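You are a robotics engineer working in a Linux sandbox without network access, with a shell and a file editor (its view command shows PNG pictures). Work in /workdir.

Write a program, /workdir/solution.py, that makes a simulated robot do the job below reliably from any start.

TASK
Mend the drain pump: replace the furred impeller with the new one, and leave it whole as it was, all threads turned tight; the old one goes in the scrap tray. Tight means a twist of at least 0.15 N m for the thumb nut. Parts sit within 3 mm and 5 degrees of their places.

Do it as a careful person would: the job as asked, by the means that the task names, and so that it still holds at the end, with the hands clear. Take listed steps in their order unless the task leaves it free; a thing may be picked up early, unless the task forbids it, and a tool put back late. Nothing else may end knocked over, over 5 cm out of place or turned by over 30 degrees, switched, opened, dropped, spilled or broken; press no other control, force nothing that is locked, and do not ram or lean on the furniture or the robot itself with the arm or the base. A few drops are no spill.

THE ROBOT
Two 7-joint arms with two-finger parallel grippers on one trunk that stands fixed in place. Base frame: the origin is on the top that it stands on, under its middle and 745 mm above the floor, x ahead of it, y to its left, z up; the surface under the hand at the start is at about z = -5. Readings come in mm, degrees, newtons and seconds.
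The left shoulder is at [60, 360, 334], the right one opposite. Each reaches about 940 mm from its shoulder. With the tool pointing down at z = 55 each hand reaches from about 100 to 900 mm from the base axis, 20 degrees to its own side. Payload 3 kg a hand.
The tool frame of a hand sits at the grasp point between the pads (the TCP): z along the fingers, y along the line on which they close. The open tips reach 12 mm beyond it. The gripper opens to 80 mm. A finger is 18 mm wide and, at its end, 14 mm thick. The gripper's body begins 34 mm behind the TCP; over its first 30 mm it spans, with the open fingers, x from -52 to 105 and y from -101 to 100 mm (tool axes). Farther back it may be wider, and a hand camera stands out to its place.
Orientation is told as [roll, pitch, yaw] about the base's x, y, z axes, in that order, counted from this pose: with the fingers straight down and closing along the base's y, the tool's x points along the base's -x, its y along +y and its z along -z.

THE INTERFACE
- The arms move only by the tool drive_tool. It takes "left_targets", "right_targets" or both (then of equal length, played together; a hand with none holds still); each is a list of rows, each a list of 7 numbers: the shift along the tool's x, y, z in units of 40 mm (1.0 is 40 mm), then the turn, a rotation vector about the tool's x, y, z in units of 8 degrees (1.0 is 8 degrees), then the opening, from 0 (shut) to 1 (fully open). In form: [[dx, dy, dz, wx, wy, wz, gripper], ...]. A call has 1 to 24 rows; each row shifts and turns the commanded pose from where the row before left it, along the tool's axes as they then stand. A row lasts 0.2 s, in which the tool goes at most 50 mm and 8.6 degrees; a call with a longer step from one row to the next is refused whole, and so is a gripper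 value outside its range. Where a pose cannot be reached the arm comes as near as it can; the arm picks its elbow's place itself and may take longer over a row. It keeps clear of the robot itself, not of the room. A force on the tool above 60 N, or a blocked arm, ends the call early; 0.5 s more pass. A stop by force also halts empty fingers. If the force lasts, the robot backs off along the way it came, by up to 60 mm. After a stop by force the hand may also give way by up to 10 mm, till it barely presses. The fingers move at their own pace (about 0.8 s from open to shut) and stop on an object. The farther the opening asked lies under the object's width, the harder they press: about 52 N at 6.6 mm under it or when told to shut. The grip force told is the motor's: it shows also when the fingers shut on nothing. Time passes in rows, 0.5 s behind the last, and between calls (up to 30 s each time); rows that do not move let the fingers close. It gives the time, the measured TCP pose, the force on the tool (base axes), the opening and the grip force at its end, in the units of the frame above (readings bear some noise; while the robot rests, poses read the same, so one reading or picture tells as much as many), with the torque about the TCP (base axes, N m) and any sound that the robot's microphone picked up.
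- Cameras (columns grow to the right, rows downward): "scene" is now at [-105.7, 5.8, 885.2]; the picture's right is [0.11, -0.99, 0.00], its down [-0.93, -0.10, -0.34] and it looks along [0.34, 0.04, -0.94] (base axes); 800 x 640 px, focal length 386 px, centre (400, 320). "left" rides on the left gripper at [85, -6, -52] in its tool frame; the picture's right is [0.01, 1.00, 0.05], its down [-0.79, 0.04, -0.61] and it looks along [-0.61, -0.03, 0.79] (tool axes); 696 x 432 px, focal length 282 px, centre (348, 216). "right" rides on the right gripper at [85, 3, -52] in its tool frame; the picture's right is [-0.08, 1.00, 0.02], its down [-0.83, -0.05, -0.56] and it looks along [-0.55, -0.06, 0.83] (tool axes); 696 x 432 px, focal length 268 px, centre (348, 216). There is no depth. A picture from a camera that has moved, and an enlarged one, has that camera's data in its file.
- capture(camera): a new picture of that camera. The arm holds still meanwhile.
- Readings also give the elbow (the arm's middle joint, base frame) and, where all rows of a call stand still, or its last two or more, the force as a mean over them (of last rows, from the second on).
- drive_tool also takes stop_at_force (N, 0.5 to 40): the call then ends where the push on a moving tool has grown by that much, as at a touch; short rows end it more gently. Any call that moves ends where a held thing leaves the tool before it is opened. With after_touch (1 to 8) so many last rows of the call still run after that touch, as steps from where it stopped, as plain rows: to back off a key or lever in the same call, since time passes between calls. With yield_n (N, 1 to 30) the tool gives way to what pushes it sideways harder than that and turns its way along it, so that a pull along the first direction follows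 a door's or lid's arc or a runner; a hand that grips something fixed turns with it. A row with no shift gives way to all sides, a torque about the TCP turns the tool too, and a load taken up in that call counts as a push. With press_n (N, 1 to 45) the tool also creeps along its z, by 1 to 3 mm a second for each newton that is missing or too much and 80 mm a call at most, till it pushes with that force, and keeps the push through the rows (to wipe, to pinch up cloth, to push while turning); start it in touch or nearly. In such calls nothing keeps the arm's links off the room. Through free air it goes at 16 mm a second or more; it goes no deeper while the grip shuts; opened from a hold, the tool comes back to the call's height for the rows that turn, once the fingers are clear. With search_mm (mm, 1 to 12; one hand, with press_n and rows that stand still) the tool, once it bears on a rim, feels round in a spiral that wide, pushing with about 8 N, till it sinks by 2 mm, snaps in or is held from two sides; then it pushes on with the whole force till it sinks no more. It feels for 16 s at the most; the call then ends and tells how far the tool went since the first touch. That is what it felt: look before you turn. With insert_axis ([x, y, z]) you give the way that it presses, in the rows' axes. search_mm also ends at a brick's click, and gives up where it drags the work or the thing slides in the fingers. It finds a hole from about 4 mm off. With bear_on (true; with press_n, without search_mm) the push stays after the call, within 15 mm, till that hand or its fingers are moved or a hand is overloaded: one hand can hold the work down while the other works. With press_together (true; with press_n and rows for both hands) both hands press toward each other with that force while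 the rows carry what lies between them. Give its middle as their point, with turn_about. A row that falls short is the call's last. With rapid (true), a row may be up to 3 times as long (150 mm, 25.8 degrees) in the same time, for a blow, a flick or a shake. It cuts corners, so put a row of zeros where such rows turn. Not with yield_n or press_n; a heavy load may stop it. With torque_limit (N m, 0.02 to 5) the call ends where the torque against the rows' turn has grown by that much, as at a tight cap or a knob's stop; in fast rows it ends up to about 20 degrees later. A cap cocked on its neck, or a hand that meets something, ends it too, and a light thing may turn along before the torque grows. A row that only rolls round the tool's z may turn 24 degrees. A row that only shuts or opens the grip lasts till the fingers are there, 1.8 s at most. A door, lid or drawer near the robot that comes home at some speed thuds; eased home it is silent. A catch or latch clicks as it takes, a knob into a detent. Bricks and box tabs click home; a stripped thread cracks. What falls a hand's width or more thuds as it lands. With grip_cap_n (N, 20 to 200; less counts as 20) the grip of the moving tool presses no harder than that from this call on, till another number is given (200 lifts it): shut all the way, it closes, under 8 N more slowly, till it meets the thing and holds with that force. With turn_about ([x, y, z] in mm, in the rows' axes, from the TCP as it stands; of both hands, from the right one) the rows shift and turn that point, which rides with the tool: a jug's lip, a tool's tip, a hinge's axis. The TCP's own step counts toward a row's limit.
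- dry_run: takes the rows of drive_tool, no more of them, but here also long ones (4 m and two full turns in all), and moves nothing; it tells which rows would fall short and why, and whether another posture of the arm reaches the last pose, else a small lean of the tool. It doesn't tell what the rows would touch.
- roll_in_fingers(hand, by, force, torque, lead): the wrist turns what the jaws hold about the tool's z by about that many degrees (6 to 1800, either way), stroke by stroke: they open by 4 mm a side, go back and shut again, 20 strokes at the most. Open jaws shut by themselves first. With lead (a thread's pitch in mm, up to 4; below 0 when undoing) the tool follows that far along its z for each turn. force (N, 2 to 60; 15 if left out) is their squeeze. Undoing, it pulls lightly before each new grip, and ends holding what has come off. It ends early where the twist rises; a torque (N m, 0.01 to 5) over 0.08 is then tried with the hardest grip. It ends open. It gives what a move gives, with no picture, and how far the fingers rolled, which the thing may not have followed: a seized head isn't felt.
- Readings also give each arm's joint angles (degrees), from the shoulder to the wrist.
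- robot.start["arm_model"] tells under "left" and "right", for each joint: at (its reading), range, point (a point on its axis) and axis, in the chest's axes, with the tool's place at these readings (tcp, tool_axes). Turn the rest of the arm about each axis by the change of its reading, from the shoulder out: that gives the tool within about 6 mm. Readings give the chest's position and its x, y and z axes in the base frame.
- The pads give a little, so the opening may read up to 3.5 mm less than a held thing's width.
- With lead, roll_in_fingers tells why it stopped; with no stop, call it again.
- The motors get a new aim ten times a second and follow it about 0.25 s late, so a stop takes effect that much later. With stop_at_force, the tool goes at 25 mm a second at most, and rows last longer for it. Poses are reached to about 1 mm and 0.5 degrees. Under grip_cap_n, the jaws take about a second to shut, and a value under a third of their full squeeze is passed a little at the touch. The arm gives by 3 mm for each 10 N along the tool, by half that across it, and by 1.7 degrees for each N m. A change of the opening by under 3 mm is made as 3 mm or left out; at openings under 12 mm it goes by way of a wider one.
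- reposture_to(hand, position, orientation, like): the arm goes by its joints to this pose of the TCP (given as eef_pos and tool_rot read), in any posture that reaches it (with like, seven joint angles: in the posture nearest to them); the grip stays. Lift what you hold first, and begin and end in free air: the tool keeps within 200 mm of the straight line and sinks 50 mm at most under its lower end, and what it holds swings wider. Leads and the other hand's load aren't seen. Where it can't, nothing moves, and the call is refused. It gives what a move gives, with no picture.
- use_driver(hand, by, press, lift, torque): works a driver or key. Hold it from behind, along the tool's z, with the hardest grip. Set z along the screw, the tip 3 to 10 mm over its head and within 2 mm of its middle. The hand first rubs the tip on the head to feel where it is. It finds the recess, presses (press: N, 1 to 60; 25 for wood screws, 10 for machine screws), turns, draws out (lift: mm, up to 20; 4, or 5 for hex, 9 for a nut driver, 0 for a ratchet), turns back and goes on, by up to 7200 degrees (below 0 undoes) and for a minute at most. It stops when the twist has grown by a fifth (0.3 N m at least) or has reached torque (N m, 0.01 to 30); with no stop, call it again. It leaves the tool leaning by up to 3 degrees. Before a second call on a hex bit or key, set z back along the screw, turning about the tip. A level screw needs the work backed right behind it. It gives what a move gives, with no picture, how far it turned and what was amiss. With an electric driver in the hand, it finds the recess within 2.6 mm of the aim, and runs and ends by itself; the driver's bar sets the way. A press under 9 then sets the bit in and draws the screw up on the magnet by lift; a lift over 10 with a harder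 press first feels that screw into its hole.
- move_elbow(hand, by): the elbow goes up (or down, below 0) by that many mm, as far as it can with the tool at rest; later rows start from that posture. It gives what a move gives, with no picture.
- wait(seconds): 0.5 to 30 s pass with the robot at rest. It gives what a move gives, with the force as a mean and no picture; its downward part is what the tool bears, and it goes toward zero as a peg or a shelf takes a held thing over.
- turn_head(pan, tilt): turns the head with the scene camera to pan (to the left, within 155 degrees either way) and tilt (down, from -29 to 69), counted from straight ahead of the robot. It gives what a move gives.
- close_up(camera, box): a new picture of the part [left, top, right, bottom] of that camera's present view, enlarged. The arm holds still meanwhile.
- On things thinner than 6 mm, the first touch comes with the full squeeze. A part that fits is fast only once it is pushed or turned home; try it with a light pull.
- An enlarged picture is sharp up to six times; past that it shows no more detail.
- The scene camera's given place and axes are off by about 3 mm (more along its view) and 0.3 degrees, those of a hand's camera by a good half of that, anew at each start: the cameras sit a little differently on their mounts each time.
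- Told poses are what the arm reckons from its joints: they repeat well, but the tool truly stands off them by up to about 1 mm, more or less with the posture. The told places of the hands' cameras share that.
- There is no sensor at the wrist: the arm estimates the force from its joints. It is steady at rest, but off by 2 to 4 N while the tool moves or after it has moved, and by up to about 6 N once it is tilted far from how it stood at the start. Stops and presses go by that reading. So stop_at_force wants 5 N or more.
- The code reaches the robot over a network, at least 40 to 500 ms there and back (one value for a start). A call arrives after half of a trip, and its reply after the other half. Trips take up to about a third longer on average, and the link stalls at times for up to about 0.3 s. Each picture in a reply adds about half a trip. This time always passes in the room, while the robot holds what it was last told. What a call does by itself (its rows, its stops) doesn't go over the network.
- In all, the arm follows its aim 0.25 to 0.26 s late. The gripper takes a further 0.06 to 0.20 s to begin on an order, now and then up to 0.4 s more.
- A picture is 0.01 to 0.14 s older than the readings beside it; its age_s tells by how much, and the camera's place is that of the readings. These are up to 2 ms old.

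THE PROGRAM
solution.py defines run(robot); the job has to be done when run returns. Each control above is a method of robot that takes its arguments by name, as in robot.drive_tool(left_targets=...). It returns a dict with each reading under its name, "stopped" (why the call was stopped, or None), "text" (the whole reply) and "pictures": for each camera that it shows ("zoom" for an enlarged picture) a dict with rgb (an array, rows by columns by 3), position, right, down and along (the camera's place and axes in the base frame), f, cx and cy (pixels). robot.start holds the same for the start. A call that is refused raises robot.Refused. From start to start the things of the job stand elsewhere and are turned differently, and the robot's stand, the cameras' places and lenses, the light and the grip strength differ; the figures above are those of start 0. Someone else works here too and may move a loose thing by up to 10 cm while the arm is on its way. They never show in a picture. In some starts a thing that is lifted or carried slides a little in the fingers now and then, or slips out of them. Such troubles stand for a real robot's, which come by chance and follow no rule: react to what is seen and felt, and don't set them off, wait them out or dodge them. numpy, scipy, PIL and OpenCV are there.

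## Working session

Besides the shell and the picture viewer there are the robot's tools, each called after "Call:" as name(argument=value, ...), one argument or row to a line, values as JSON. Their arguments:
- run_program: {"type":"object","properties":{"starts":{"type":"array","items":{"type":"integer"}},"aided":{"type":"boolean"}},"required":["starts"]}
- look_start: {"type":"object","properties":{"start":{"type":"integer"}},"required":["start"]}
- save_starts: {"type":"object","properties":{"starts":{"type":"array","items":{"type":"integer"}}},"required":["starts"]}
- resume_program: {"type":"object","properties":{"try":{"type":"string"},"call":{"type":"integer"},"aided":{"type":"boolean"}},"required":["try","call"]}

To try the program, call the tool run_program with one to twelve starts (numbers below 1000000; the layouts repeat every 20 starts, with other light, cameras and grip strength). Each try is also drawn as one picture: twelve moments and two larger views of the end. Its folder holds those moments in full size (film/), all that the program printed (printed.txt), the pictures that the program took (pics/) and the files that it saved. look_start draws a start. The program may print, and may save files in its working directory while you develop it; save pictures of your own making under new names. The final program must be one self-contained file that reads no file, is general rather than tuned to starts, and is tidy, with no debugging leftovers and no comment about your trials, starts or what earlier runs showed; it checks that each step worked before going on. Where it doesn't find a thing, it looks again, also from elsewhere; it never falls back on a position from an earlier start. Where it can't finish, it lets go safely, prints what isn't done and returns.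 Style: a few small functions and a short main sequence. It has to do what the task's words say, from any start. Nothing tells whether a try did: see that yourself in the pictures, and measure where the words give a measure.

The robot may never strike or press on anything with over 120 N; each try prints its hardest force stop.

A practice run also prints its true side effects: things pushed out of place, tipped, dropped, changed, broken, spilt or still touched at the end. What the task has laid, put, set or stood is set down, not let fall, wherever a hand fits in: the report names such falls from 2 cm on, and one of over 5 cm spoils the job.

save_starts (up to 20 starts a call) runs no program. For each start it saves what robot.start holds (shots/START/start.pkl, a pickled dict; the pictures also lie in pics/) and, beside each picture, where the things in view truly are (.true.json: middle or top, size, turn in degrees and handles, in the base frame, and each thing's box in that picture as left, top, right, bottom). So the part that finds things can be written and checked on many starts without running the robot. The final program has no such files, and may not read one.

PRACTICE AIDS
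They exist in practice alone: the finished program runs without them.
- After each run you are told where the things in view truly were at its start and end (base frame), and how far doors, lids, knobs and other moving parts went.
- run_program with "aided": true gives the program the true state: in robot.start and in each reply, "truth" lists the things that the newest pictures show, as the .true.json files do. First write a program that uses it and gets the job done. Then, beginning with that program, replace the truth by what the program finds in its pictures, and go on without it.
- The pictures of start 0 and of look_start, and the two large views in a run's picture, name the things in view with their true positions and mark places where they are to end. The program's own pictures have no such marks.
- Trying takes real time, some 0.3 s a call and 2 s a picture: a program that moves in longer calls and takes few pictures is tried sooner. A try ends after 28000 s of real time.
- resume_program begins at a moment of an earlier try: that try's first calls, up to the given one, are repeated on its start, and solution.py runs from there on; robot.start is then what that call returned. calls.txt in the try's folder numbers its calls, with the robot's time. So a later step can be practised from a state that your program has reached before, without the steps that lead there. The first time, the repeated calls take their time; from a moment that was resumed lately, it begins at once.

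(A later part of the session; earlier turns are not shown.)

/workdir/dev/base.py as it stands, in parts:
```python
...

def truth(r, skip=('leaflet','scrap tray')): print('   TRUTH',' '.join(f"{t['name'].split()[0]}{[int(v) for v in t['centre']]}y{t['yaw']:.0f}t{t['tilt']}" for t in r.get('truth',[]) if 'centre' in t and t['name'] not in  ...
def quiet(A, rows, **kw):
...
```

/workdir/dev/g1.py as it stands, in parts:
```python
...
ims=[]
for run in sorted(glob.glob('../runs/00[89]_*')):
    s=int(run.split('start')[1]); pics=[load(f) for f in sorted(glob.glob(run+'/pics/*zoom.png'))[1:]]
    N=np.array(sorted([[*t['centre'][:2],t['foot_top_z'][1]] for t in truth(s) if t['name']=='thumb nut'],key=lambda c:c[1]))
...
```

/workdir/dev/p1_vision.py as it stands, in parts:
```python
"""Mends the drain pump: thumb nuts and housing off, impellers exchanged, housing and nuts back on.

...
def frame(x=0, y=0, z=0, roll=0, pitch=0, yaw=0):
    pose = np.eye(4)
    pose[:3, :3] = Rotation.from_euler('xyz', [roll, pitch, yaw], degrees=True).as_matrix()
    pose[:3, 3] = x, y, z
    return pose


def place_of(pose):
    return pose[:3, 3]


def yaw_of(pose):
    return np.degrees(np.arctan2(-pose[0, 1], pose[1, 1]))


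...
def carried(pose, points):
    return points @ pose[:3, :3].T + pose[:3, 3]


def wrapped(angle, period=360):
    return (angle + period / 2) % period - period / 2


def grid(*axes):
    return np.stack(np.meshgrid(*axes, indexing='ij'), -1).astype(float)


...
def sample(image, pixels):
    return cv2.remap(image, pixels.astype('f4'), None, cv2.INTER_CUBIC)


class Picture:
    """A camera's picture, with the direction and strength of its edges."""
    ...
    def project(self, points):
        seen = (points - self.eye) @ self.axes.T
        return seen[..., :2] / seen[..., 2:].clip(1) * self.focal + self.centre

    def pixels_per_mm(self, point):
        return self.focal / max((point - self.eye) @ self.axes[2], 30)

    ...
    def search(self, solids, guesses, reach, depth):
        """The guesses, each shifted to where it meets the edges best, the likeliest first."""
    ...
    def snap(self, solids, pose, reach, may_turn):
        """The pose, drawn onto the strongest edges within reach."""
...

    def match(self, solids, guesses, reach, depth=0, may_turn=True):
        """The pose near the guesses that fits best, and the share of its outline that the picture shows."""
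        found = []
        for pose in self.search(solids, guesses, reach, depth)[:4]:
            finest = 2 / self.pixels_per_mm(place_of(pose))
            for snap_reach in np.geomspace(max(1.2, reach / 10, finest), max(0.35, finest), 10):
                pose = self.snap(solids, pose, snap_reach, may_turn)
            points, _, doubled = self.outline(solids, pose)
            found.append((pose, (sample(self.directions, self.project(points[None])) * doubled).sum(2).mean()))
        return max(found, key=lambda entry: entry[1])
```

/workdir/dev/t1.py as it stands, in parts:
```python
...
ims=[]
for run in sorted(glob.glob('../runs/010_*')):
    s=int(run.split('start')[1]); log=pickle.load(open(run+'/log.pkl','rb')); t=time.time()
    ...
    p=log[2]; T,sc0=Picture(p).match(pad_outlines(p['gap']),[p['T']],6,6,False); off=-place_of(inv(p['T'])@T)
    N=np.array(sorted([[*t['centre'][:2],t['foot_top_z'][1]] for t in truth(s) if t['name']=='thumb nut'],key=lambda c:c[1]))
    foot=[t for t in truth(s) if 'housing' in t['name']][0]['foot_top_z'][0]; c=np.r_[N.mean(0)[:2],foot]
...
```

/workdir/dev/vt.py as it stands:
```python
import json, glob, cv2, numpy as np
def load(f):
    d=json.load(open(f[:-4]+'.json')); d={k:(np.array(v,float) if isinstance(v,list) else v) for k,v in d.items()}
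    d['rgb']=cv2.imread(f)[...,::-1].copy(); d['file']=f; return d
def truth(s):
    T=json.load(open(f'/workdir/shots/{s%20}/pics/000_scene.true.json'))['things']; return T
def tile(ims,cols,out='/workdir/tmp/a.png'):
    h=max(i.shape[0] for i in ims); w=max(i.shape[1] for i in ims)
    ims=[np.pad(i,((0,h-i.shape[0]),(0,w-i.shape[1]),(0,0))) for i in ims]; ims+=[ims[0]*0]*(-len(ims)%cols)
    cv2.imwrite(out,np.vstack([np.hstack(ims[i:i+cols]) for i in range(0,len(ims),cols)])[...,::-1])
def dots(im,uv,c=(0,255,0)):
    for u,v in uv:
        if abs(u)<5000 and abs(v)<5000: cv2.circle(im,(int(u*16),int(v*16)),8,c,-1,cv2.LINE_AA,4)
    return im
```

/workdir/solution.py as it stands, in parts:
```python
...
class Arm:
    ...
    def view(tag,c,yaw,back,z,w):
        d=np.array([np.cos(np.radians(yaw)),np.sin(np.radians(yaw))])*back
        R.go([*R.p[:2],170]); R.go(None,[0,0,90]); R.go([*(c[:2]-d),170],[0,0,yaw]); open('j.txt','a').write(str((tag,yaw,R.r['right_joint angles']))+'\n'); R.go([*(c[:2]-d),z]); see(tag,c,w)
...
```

```bash
cd /workdir/dev && python3 - <<'E'
s=open('p1_vision.py').read()
s=s[:s.index('    def match(self')]+'''    def fit(self, solids, pose, reach, may_turn):
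        """The pose that fits the edges, and how well each point of its outline is borne out."""
        finest = 2 / self.pixels_per_mm(place_of(pose))
        for snap_reach in np.geomspace(max(reach, finest), max(0.35, finest), 10):
            pose = self.snap(solids, pose, snap_reach, may_turn)
        points, _, doubled = self.outline(solids, pose)
        return pose, (sample(self.directions, self.project(points[None])) * doubled).sum(2)

    def match(self, solids, guesses, reach, depth=0, may_turn=True):
        """The pose near the guesses that fits best, and the share of its outline that the picture shows."""
        def best_of(poses):
            fits = [self.fit(solids, pose, max(1.2, reach / 10), may_turn) for pose in poses]
            return max(fits, key=lambda fit: np.sum(fit[1] - 0.5))

        pose, _ = best_of(self.search(solids, guesses, reach, depth)[:8])
        ray = place_of(pose) - self.eye
        pose, agreement = best_of(frame(*ray * share) @ pose for share in np.linspace(-0.03, 0.03, 7))
        return pose, agreement.mean()


def enlarged(robot, camera, view, point, width):
    """A new picture of so many mm about a point, which is given as the camera saw it in that view."""
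    size = np.array(view.rgb.shape[1::-1])
    half = size / 2 * np.clip(width * view.pixels_per_mm(point) / size[0], 1 / 6, 1)
    middle = np.clip(view.project(point), half, size - half)
    return robot.close_up(camera=camera, box=[int(v) for v in (*middle - half, *middle + half)])['pictures']['zoom']


# ---------------------------------------------------------------- finding things by their colour

MAP = grid(np.arange(-40, 630, 2), np.arange(-540, 540, 2), 0)[:, :, 0]
COLOURS = {'red': lambda r, g, b: r > 2 * g,
           'blue': lambda r, g, b: g + b > 3.4 * r,
           'brass': lambda r, g, b: (r > 1.3 * b) & (g > 1.15 * b) & (r < 1.6 * g),
           'white': lambda r, g, b: np.minimum(r, b) > 1.35}


def patches(picture, colour, height):
    """The outlines of the patches of a colour on a level plane, the largest first."""
    rgb = sample(cv2.GaussianBlur(picture.rgb, (0, 0), 0.7), picture.project(MAP + [0, 0, height])).clip(0)
    seen = rgb.sum(2) > 0
    table = np.median(rgb[seen & (norm(MAP - [280, 0, 0], axis=2) < 330) | (seen.mean() < 0.3) & seen], axis=0)
    mask = (COLOURS[colour](*np.moveaxis((rgb + 5) / (table + 5), 2, 0)) & seen).astype('u1')
    contours, _ = cv2.findContours(cv2.medianBlur(mask, 3), cv2.RETR_EXTERNAL, cv2.CHAIN_APPROX_SIMPLE)
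    outlines = [MAP[contour[:, 0, 1], contour[:, 0, 0], :2].astype('f4') for contour in contours]
    return sorted((o for o in outlines if cv2.contourArea(o) > 60), key=cv2.contourArea, reverse=True)


def leaflet_foot(picture):
    """The middle of the leaflet's lower edge, with y along that edge, and the edge's length."""
    edges = []
    for outline in patches(picture, 'white', 0):
        corners = cv2.approxPolyDP(outline, 7, True)[:, 0].astype(float)
        for a, b in zip(corners, np.roll(corners, 1, 0)):
            yaw = wrapped(np.degrees(np.arctan2(a[0] - b[0], b[1] - a[1])), 180)
            if abs(yaw) < 45 and norm(a - b) > 200 and a[0] + b[0] > 500:
                edges.append((frame(*(a + b) / 2, yaw=yaw), norm(a - b)))
    return min(edges, key=lambda edge: norm(place_of(edge[0])), default=None)


def tray_in(picture, table):
    """The pose of the scrap tray, if the picture shows all of it."""
    for outline in patches(picture, 'red', table + 22)[:1]:
        middle, sides, yaw = cv2.minAreaRect(outline)
        if np.abs(np.sort(sides) - [102, 122]).max() < 16:
            return frame(*middle, table, yaw=yaw + 90 * (sides[0] < sides[1]))
    return None
'''
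open('p1_vision.py','w').write(s)
E
cat > t2.py <<'E'
from p1_vision import *
from vt import *
ims=[]; done=set()
for run in sorted(glob.glob('../runs/00[89]_*')+glob.glob('../runs/010_*'),key=lambda r:int(r.split('start')[1])):
    s=int(run.split('start')[1])
    if s in done: continue
    done.add(s); P=Picture(load(sorted(glob.glob(run+'/pics/*zoom.png'))[0])); T={t['name']:t for t in truth(s)}; z=truth(s)[0]['foot_top_z'][0]
    lf=leaflet_foot(P); tr=tray_in(P,z); t=T['scrap tray']; L=T['leaflet']
    B=[cv2.minAreaRect(o) for o in patches(P,'blue',z+6)]; B=[b for b in B if carried(inv(lf[0]),np.r_[b[0],0])[0]<0]
    c=np.mean([t['centre'] for t in truth(s) if t['name']=='thumb nut'],0)
    print(s,'leaf',carried(inv(lf[0]),np.array(L['centre'])).round(),round(lf[1]),L['size'][0],round(wrapped(yaw_of(lf[0])-L['yaw'],90)),'tray',tr is not None and ((place_of(tr)-(t.get('centre') or t['top']))[:2].round(),round(wrapped(yaw_of(tr)-t['yaw'],180))),'plate',(B[0][0]-c[:2]).round(),np.round(B[0][1]),'imp',[((np.subtract(b[0],T['new impeller']['centre'][:2])).round().tolist(),np.round(b[1]).tolist()) for b in B[1:]])
E
python3 t2.py; python3 t1.py | tail -15
```

```text
0 leaf [ 86.  75. 126.] 264 415.0 -2 tray (array([-2.,  2.]), 0) plate [ -3. -37.] [64. 99.] imp [([184.0, 72.0], [62.0, 86.0]), ([8.0, -0.0], [35.0, 22.0])]
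1 leaf [100.   1. 134.] 448 452.0 0 tray (array([ 2., -1.]), 1) plate [-14. -51.] [ 54. 108.] imp [([21.0, 157.0], [101.0, 52.0]), ([3.0, -2.0], [36.0, 38.0])]
hou [-0.07  0.69  0.48] tilt 0.1 yaw 88.1 score 0.81 2.7s
hou [0.22 0.14 0.56] tilt 0.1 yaw 88.1 score 0.79 2.7s
hou [0.88 0.56 0.35] tilt 0.2 yaw 88.1 score 0.81 2.7s
hou [0.59 0.79 0.27] tilt 0.0 yaw 88.0 score 0.89 2.6s
hou [0.06 0.37 0.31] tilt 0.2 yaw 88.1 score 0.83 2.7s
hou [0.12 0.9  0.34] tilt 0.2 yaw 88.1 score 0.90 2.7s
old [ 0.19  0.09 -0.07] tilt 0.5 yaw -2.2 score 0.86 0.9s
old [-0.37  0.21  0.26] tilt 0.4 yaw 57.8 score 0.84 1.0s
old [-0.25  0.28  0.06] tilt 0.3 yaw 57.8 score 0.81 1.0s
old [ 2.73  0.14 -1.46] tilt 0.2 yaw 57.8 score 0.75 0.9s
old [ 0.1   0.5  -0.26] tilt 0.2 yaw 57.9 score 0.70 0.9s
old [-0.63  0.18  1.59] tilt 0.2 yaw 57.7 score 0.88 0.9s
new [0.48 0.74 0.04] tilt 0.3 yaw 49.4 score 0.86 1.0s
new [ 0.52  0.37 -0.06] tilt 0.4 yaw 49.0 score 0.85 0.9s
new [0.74 0.56 0.03] tilt 0.4 yaw 49.3 score 0.87 0.9sTraceback (most recent call last):
  File "/workdir/dev/t2.py", line 9, in <module>
    B=[cv2.minAreaRect(o) for o in patches(P,'blue',z+6)]; B=[b for b in B if carried(inv(lf[0]),np.r_[b[0],0])[0]<0]
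                                                                                          ~~^^^
TypeError: 'NoneType' object is not subscriptable
```

```bash
cd /workdir/dev && cat > t3.py <<'E'
from p1_vision import *
from vt import *
ims=[]; done=set()
for run in sorted(glob.glob('../runs/00[89]_*')+glob.glob('../runs/010_*'),key=lambda r:int(r.split('start')[1])):
    s=int(run.split('start')[1])
    if s in done: continue
    done.add(s); P=Picture(load(sorted(glob.glob(run+'/pics/*zoom.png'))[0]))
    im=sample(P.rgb,P.project(MAP)).clip(0,255).astype('u1')
    for c,col in (('white',(255,0,255)),('blue',(0,255,255)),('brass',(255,0,0))):
        for o in patches(P,c,0): cv2.polylines(im,[((o-[-40,-540])/2)[:,::-1].astype('i4')],True,col)
    ims.append(cv2.resize(im[::-1,::-1][:290],None,fx=.75,fy=.75,interpolation=cv2.INTER_AREA))
tile(ims,4)
E
python3 t3.py
```

```text
(no output)
```

View /workdir/tmp/a.png

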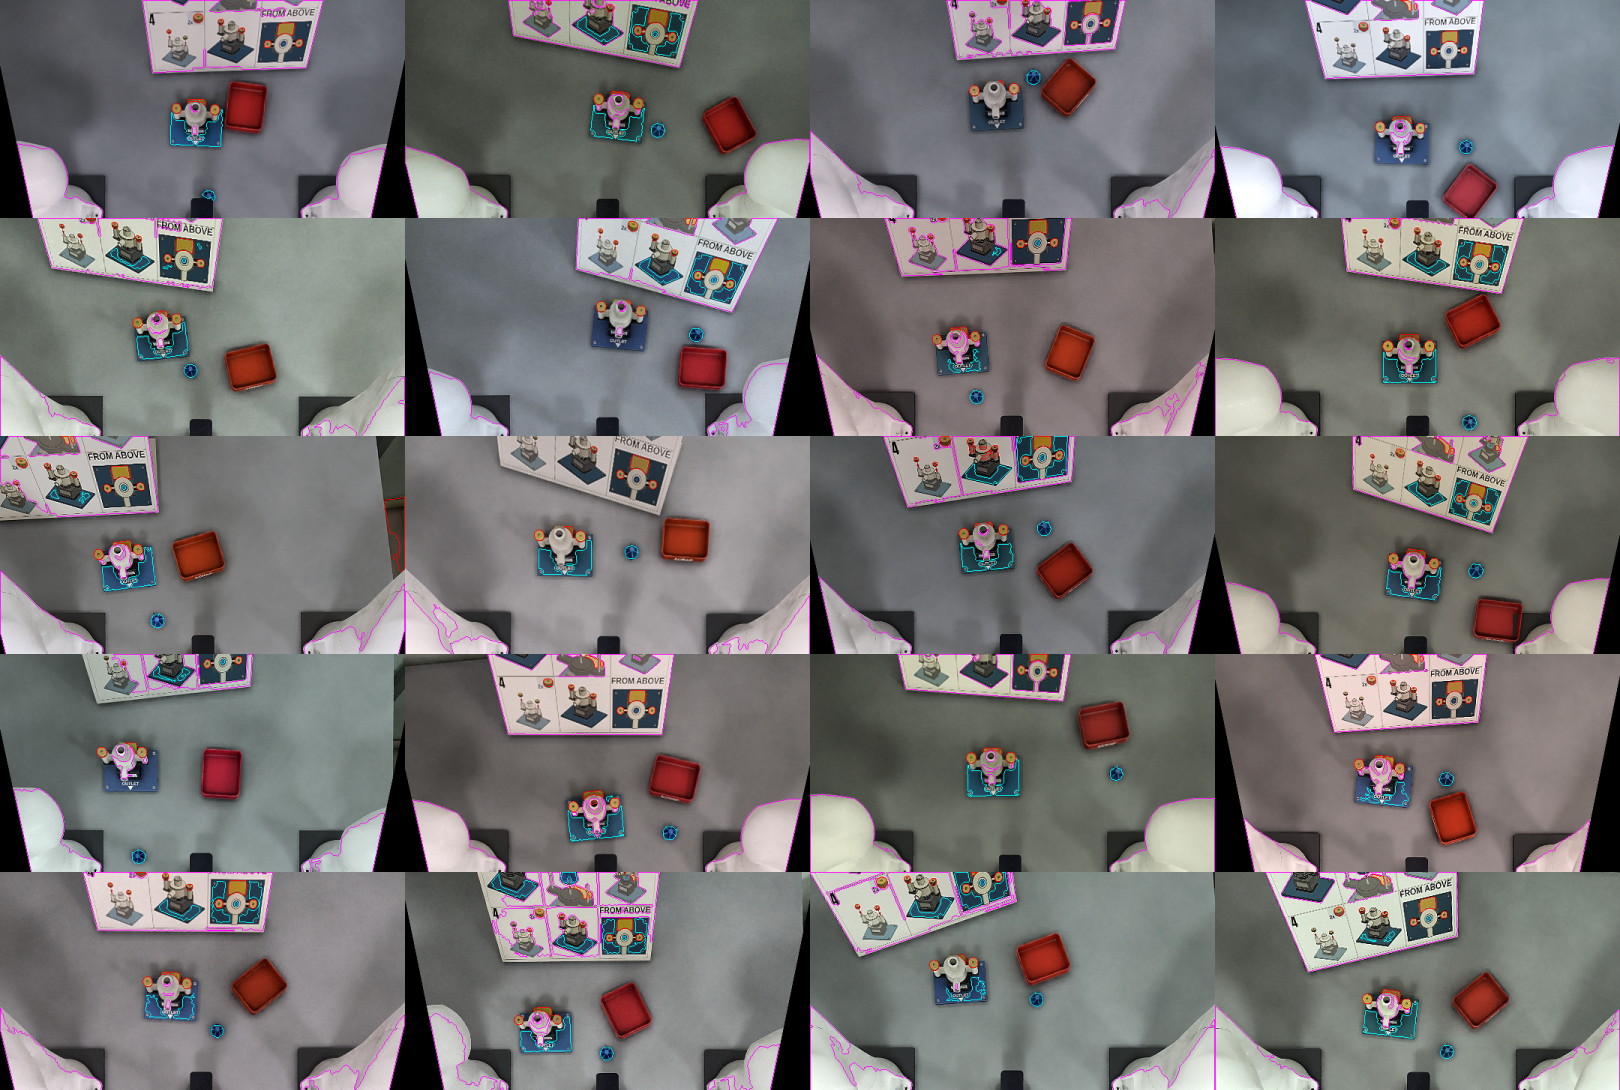

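```bash
cd /workdir/dev && python3 - <<'E'
s=open('p1_vision.py').read()
a=s.index("COLOURS = {"); b=s.index("def tray_in")
s=s[:a]+'''LOOKS = {'red': lambda r, g, b: r > 1.9 * g,
         'blue': lambda r, g, b: g + b > 3.6 * r,
         'brass': lambda r, g, b: (r > 1.3 * b) & (g > 1.15 * b) & (r < 1.6 * g),
         'rugged': lambda r, g, b: cv2.morphologyEx(g, cv2.MORPH_GRADIENT, np.ones((5, 5))) > 0.3}


def top_view(picture, height):
    return sample(cv2.GaussianBlur(picture.rgb, (0, 0), 0.7), picture.project(MAP + [0, 0, height])).clip(0, 255)


def patches(picture, look, height):
    """The outlines of the patches with that look on a level plane, the largest first."""
    rgb = top_view(picture, height)
    seen = rgb.sum(2) > 0
    table_colour = np.median(picture.rgb.reshape(-1, 3) if seen.mean() < 0.1 else rgb[seen], axis=0)
    mask = (LOOKS[look](*cv2.split((rgb + 5) / (table_colour + 5))) & seen).astype('u1')
    contours, _ = cv2.findContours(cv2.medianBlur(mask, 3), cv2.RETR_LIST, cv2.CHAIN_APPROX_SIMPLE)
    outlines = [MAP[contour[:, 0, 1], contour[:, 0, 0], :2].astype('f4') for contour in contours]
    return sorted((o for o in outlines if cv2.contourArea(o, True) > 60), key=cv2.contourArea, reverse=True)


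def leaflet_foot(picture):
    """The middle of the leaflet's lower edge, with y along that edge, and the edge's length."""
    edges = cv2.Canny(top_view(picture, 0).astype('u1'), 25, 60)
    lines = cv2.HoughLinesP(cv2.dilate(edges, np.ones((2, 1))), 1, np.pi / 720, 100, None, 150, 4)
    found = []
    for u0, v0, u1, v1 in [] if lines is None else lines.reshape(-1, 4):
        a, b = MAP[v0, u0], MAP[v1, u1]
        yaw = wrapped(np.degrees(np.arctan2(a[0] - b[0], b[1] - a[1])), 180)
        if abs(yaw) < 45 and a[0] + b[0] > 400:
            found.append((frame(*(a + b) / 2, yaw=yaw), norm(a - b)))
    return min(found, key=lambda edge: -inv(edge[0])[0, 3] - edge[1] / 10, default=None)


'''+s[b:]
open('p1_vision.py','w').write(s)
s=open('t2.py').read()
s=s.replace("'plate',(B[0][0]-c[:2]).round(),np.round(B[0][1]),","'brass',[np.round(q-c[:2]).tolist() for q in [cv2.minAreaRect(o)[0] for o in patches(P,'brass',z+100)] if norm(q-c[:2])<110],").replace("for b in B[1:]])","for b in B if norm(b[0]-c[:2])>75])")
open('t2.py','w').write(s)
E
python3 t2.py | sed 's/array//g; s/\.0//g'; python3 -c "import cv2,sys; print(cv2.__version__,sys.version)"
```

```text
0 leaf [ 95.   1. 126.] 424 415 0 tray (([-2.,  2.]), 0) brass [[-0, -46], [2, 46], [20, -3]] imp [([8, -0], [34, 21])]
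1 leaf [109.   7. 134.] 448 452 0 tray (([ 2., -1.]), 0) brass [[10, 45], [-0, -48], [23, -8]] imp [([2, -1], [37, 37])]
2 leaf [ 98.   8. 127.] 439 424 0 tray (([-2., -4.]), 0) brass [[-0, 42], [5, -53]] imp [([-1, -6], [34, 34])]
3 leaf [105.   5. 117.] 396 402 0 tray (([-1.,  0.]), 0) brass [[1, 47], [-2, -48], [21, -6]] imp [([-3, 0], [35, 34])]
4 leaf [110.   1. 134.] 430 431 0 tray (([-6.,  3.]), -1) brass [[1, -44], [-7, 48], [16, -15]] imp [([-5, 3], [34, 32])]
5 leaf [ 94.  -3. 135.] 446 432 1 tray (([2., 2.]), 1) brass [[6, 47], [-2, -45]] imp [([1, 1], [34, 34])]
6 leaf [101.  -0. 131.] 448 443 0 tray (([1., 3.]), 0) brass [[7, -45], [-0, 45], [24, -8]] imp [([3, 0], [34, 32])]
7 leaf [ 90.   4. 123.] 422 417 0 tray (([ 5., -1.]), 1) brass [[8, -50], [8, 48], [30, -4]] imp [([4, -1], [36, 36])]
8 leaf [ 98.  44. 133.] 344 433 0 tray (([ 0., -2.]), 0) brass [[17, -26], [-4, 46]] imp [([-1, -2], [34, 34])]
9 leaf [101.  23. 133.] 492 443 0 tray (([-4., -5.]), 0) brass [[14, -43], [4, 45]] imp [([-3, -5], [34, 34])]
10 leaf [ 96.   0. 137.] 449 445 0 tray (([3., 4.]), 0) brass [[-0, 50], [10, -44], [22, -12]] imp [([2, 4], [34, 38])]
11 leaf [ 94.  -2. 118.] 387 392 0 tray (([-3.,  5.]), 0) brass [[6, 52], [-6, -45], [21, -3]] imp [([-5, 5], [35, 39])]
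12 leaf [ 89.  -0. 128.] 429 410 0 tray (([-1.,  1.]), 0) brass [[13, -33], [3, 50]] imp [([0, 2], [34, 34])]
13 leaf [104.   1. 123.] 408 412 0 tray (([-4.,  3.]), 0) brass [[26, 5], [-2, 53], [6, -47], [7, 3]] imp [([-4, 3], [36, 34])]
14 leaf [103.  -7. 128.] 429 425 0 tray (([-8.,  7.]), 0) brass [[-0, -44], [-2, 50], [17, 0]] imp [([-7, 7], [33, 33])]
15 leaf [103.  -0. 114.] 399 392 0 tray (([-11.,   2.]), 0) brass [[3, -27], [-2, 49]] imp [([-14, 1], [34, 36])]
16 leaf [107.  -6. 133.] 460 447 0 tray (([-3.,  6.]), 1) brass [[11, -22], [1, 50]] imp [([-2, 4], [31, 31])]
17 leaf [ 97.  22. 119.] 370 397 0 tray (([-6., -1.]), 0) brass [[11, -26], [-5, 45]] imp [([-5, -1], [34, 34])]
18 leaf [110.   3. 134.] 442 446 0 tray (([-0., -0.]), 0) brass [[14, -36], [-0, 46]] imp [([1, 0], [32, 34])]
19 leaf [107.   2. 123.] 415 411 0 tray (([-3., -4.]), 0) brass [[10, -29], [6, 44]] imp [([-3, -3], [34, 34])]
4.12.0 3.13.15 (main, Aug  5 2026, 12:25:43) [GCC 15.3.0]
```

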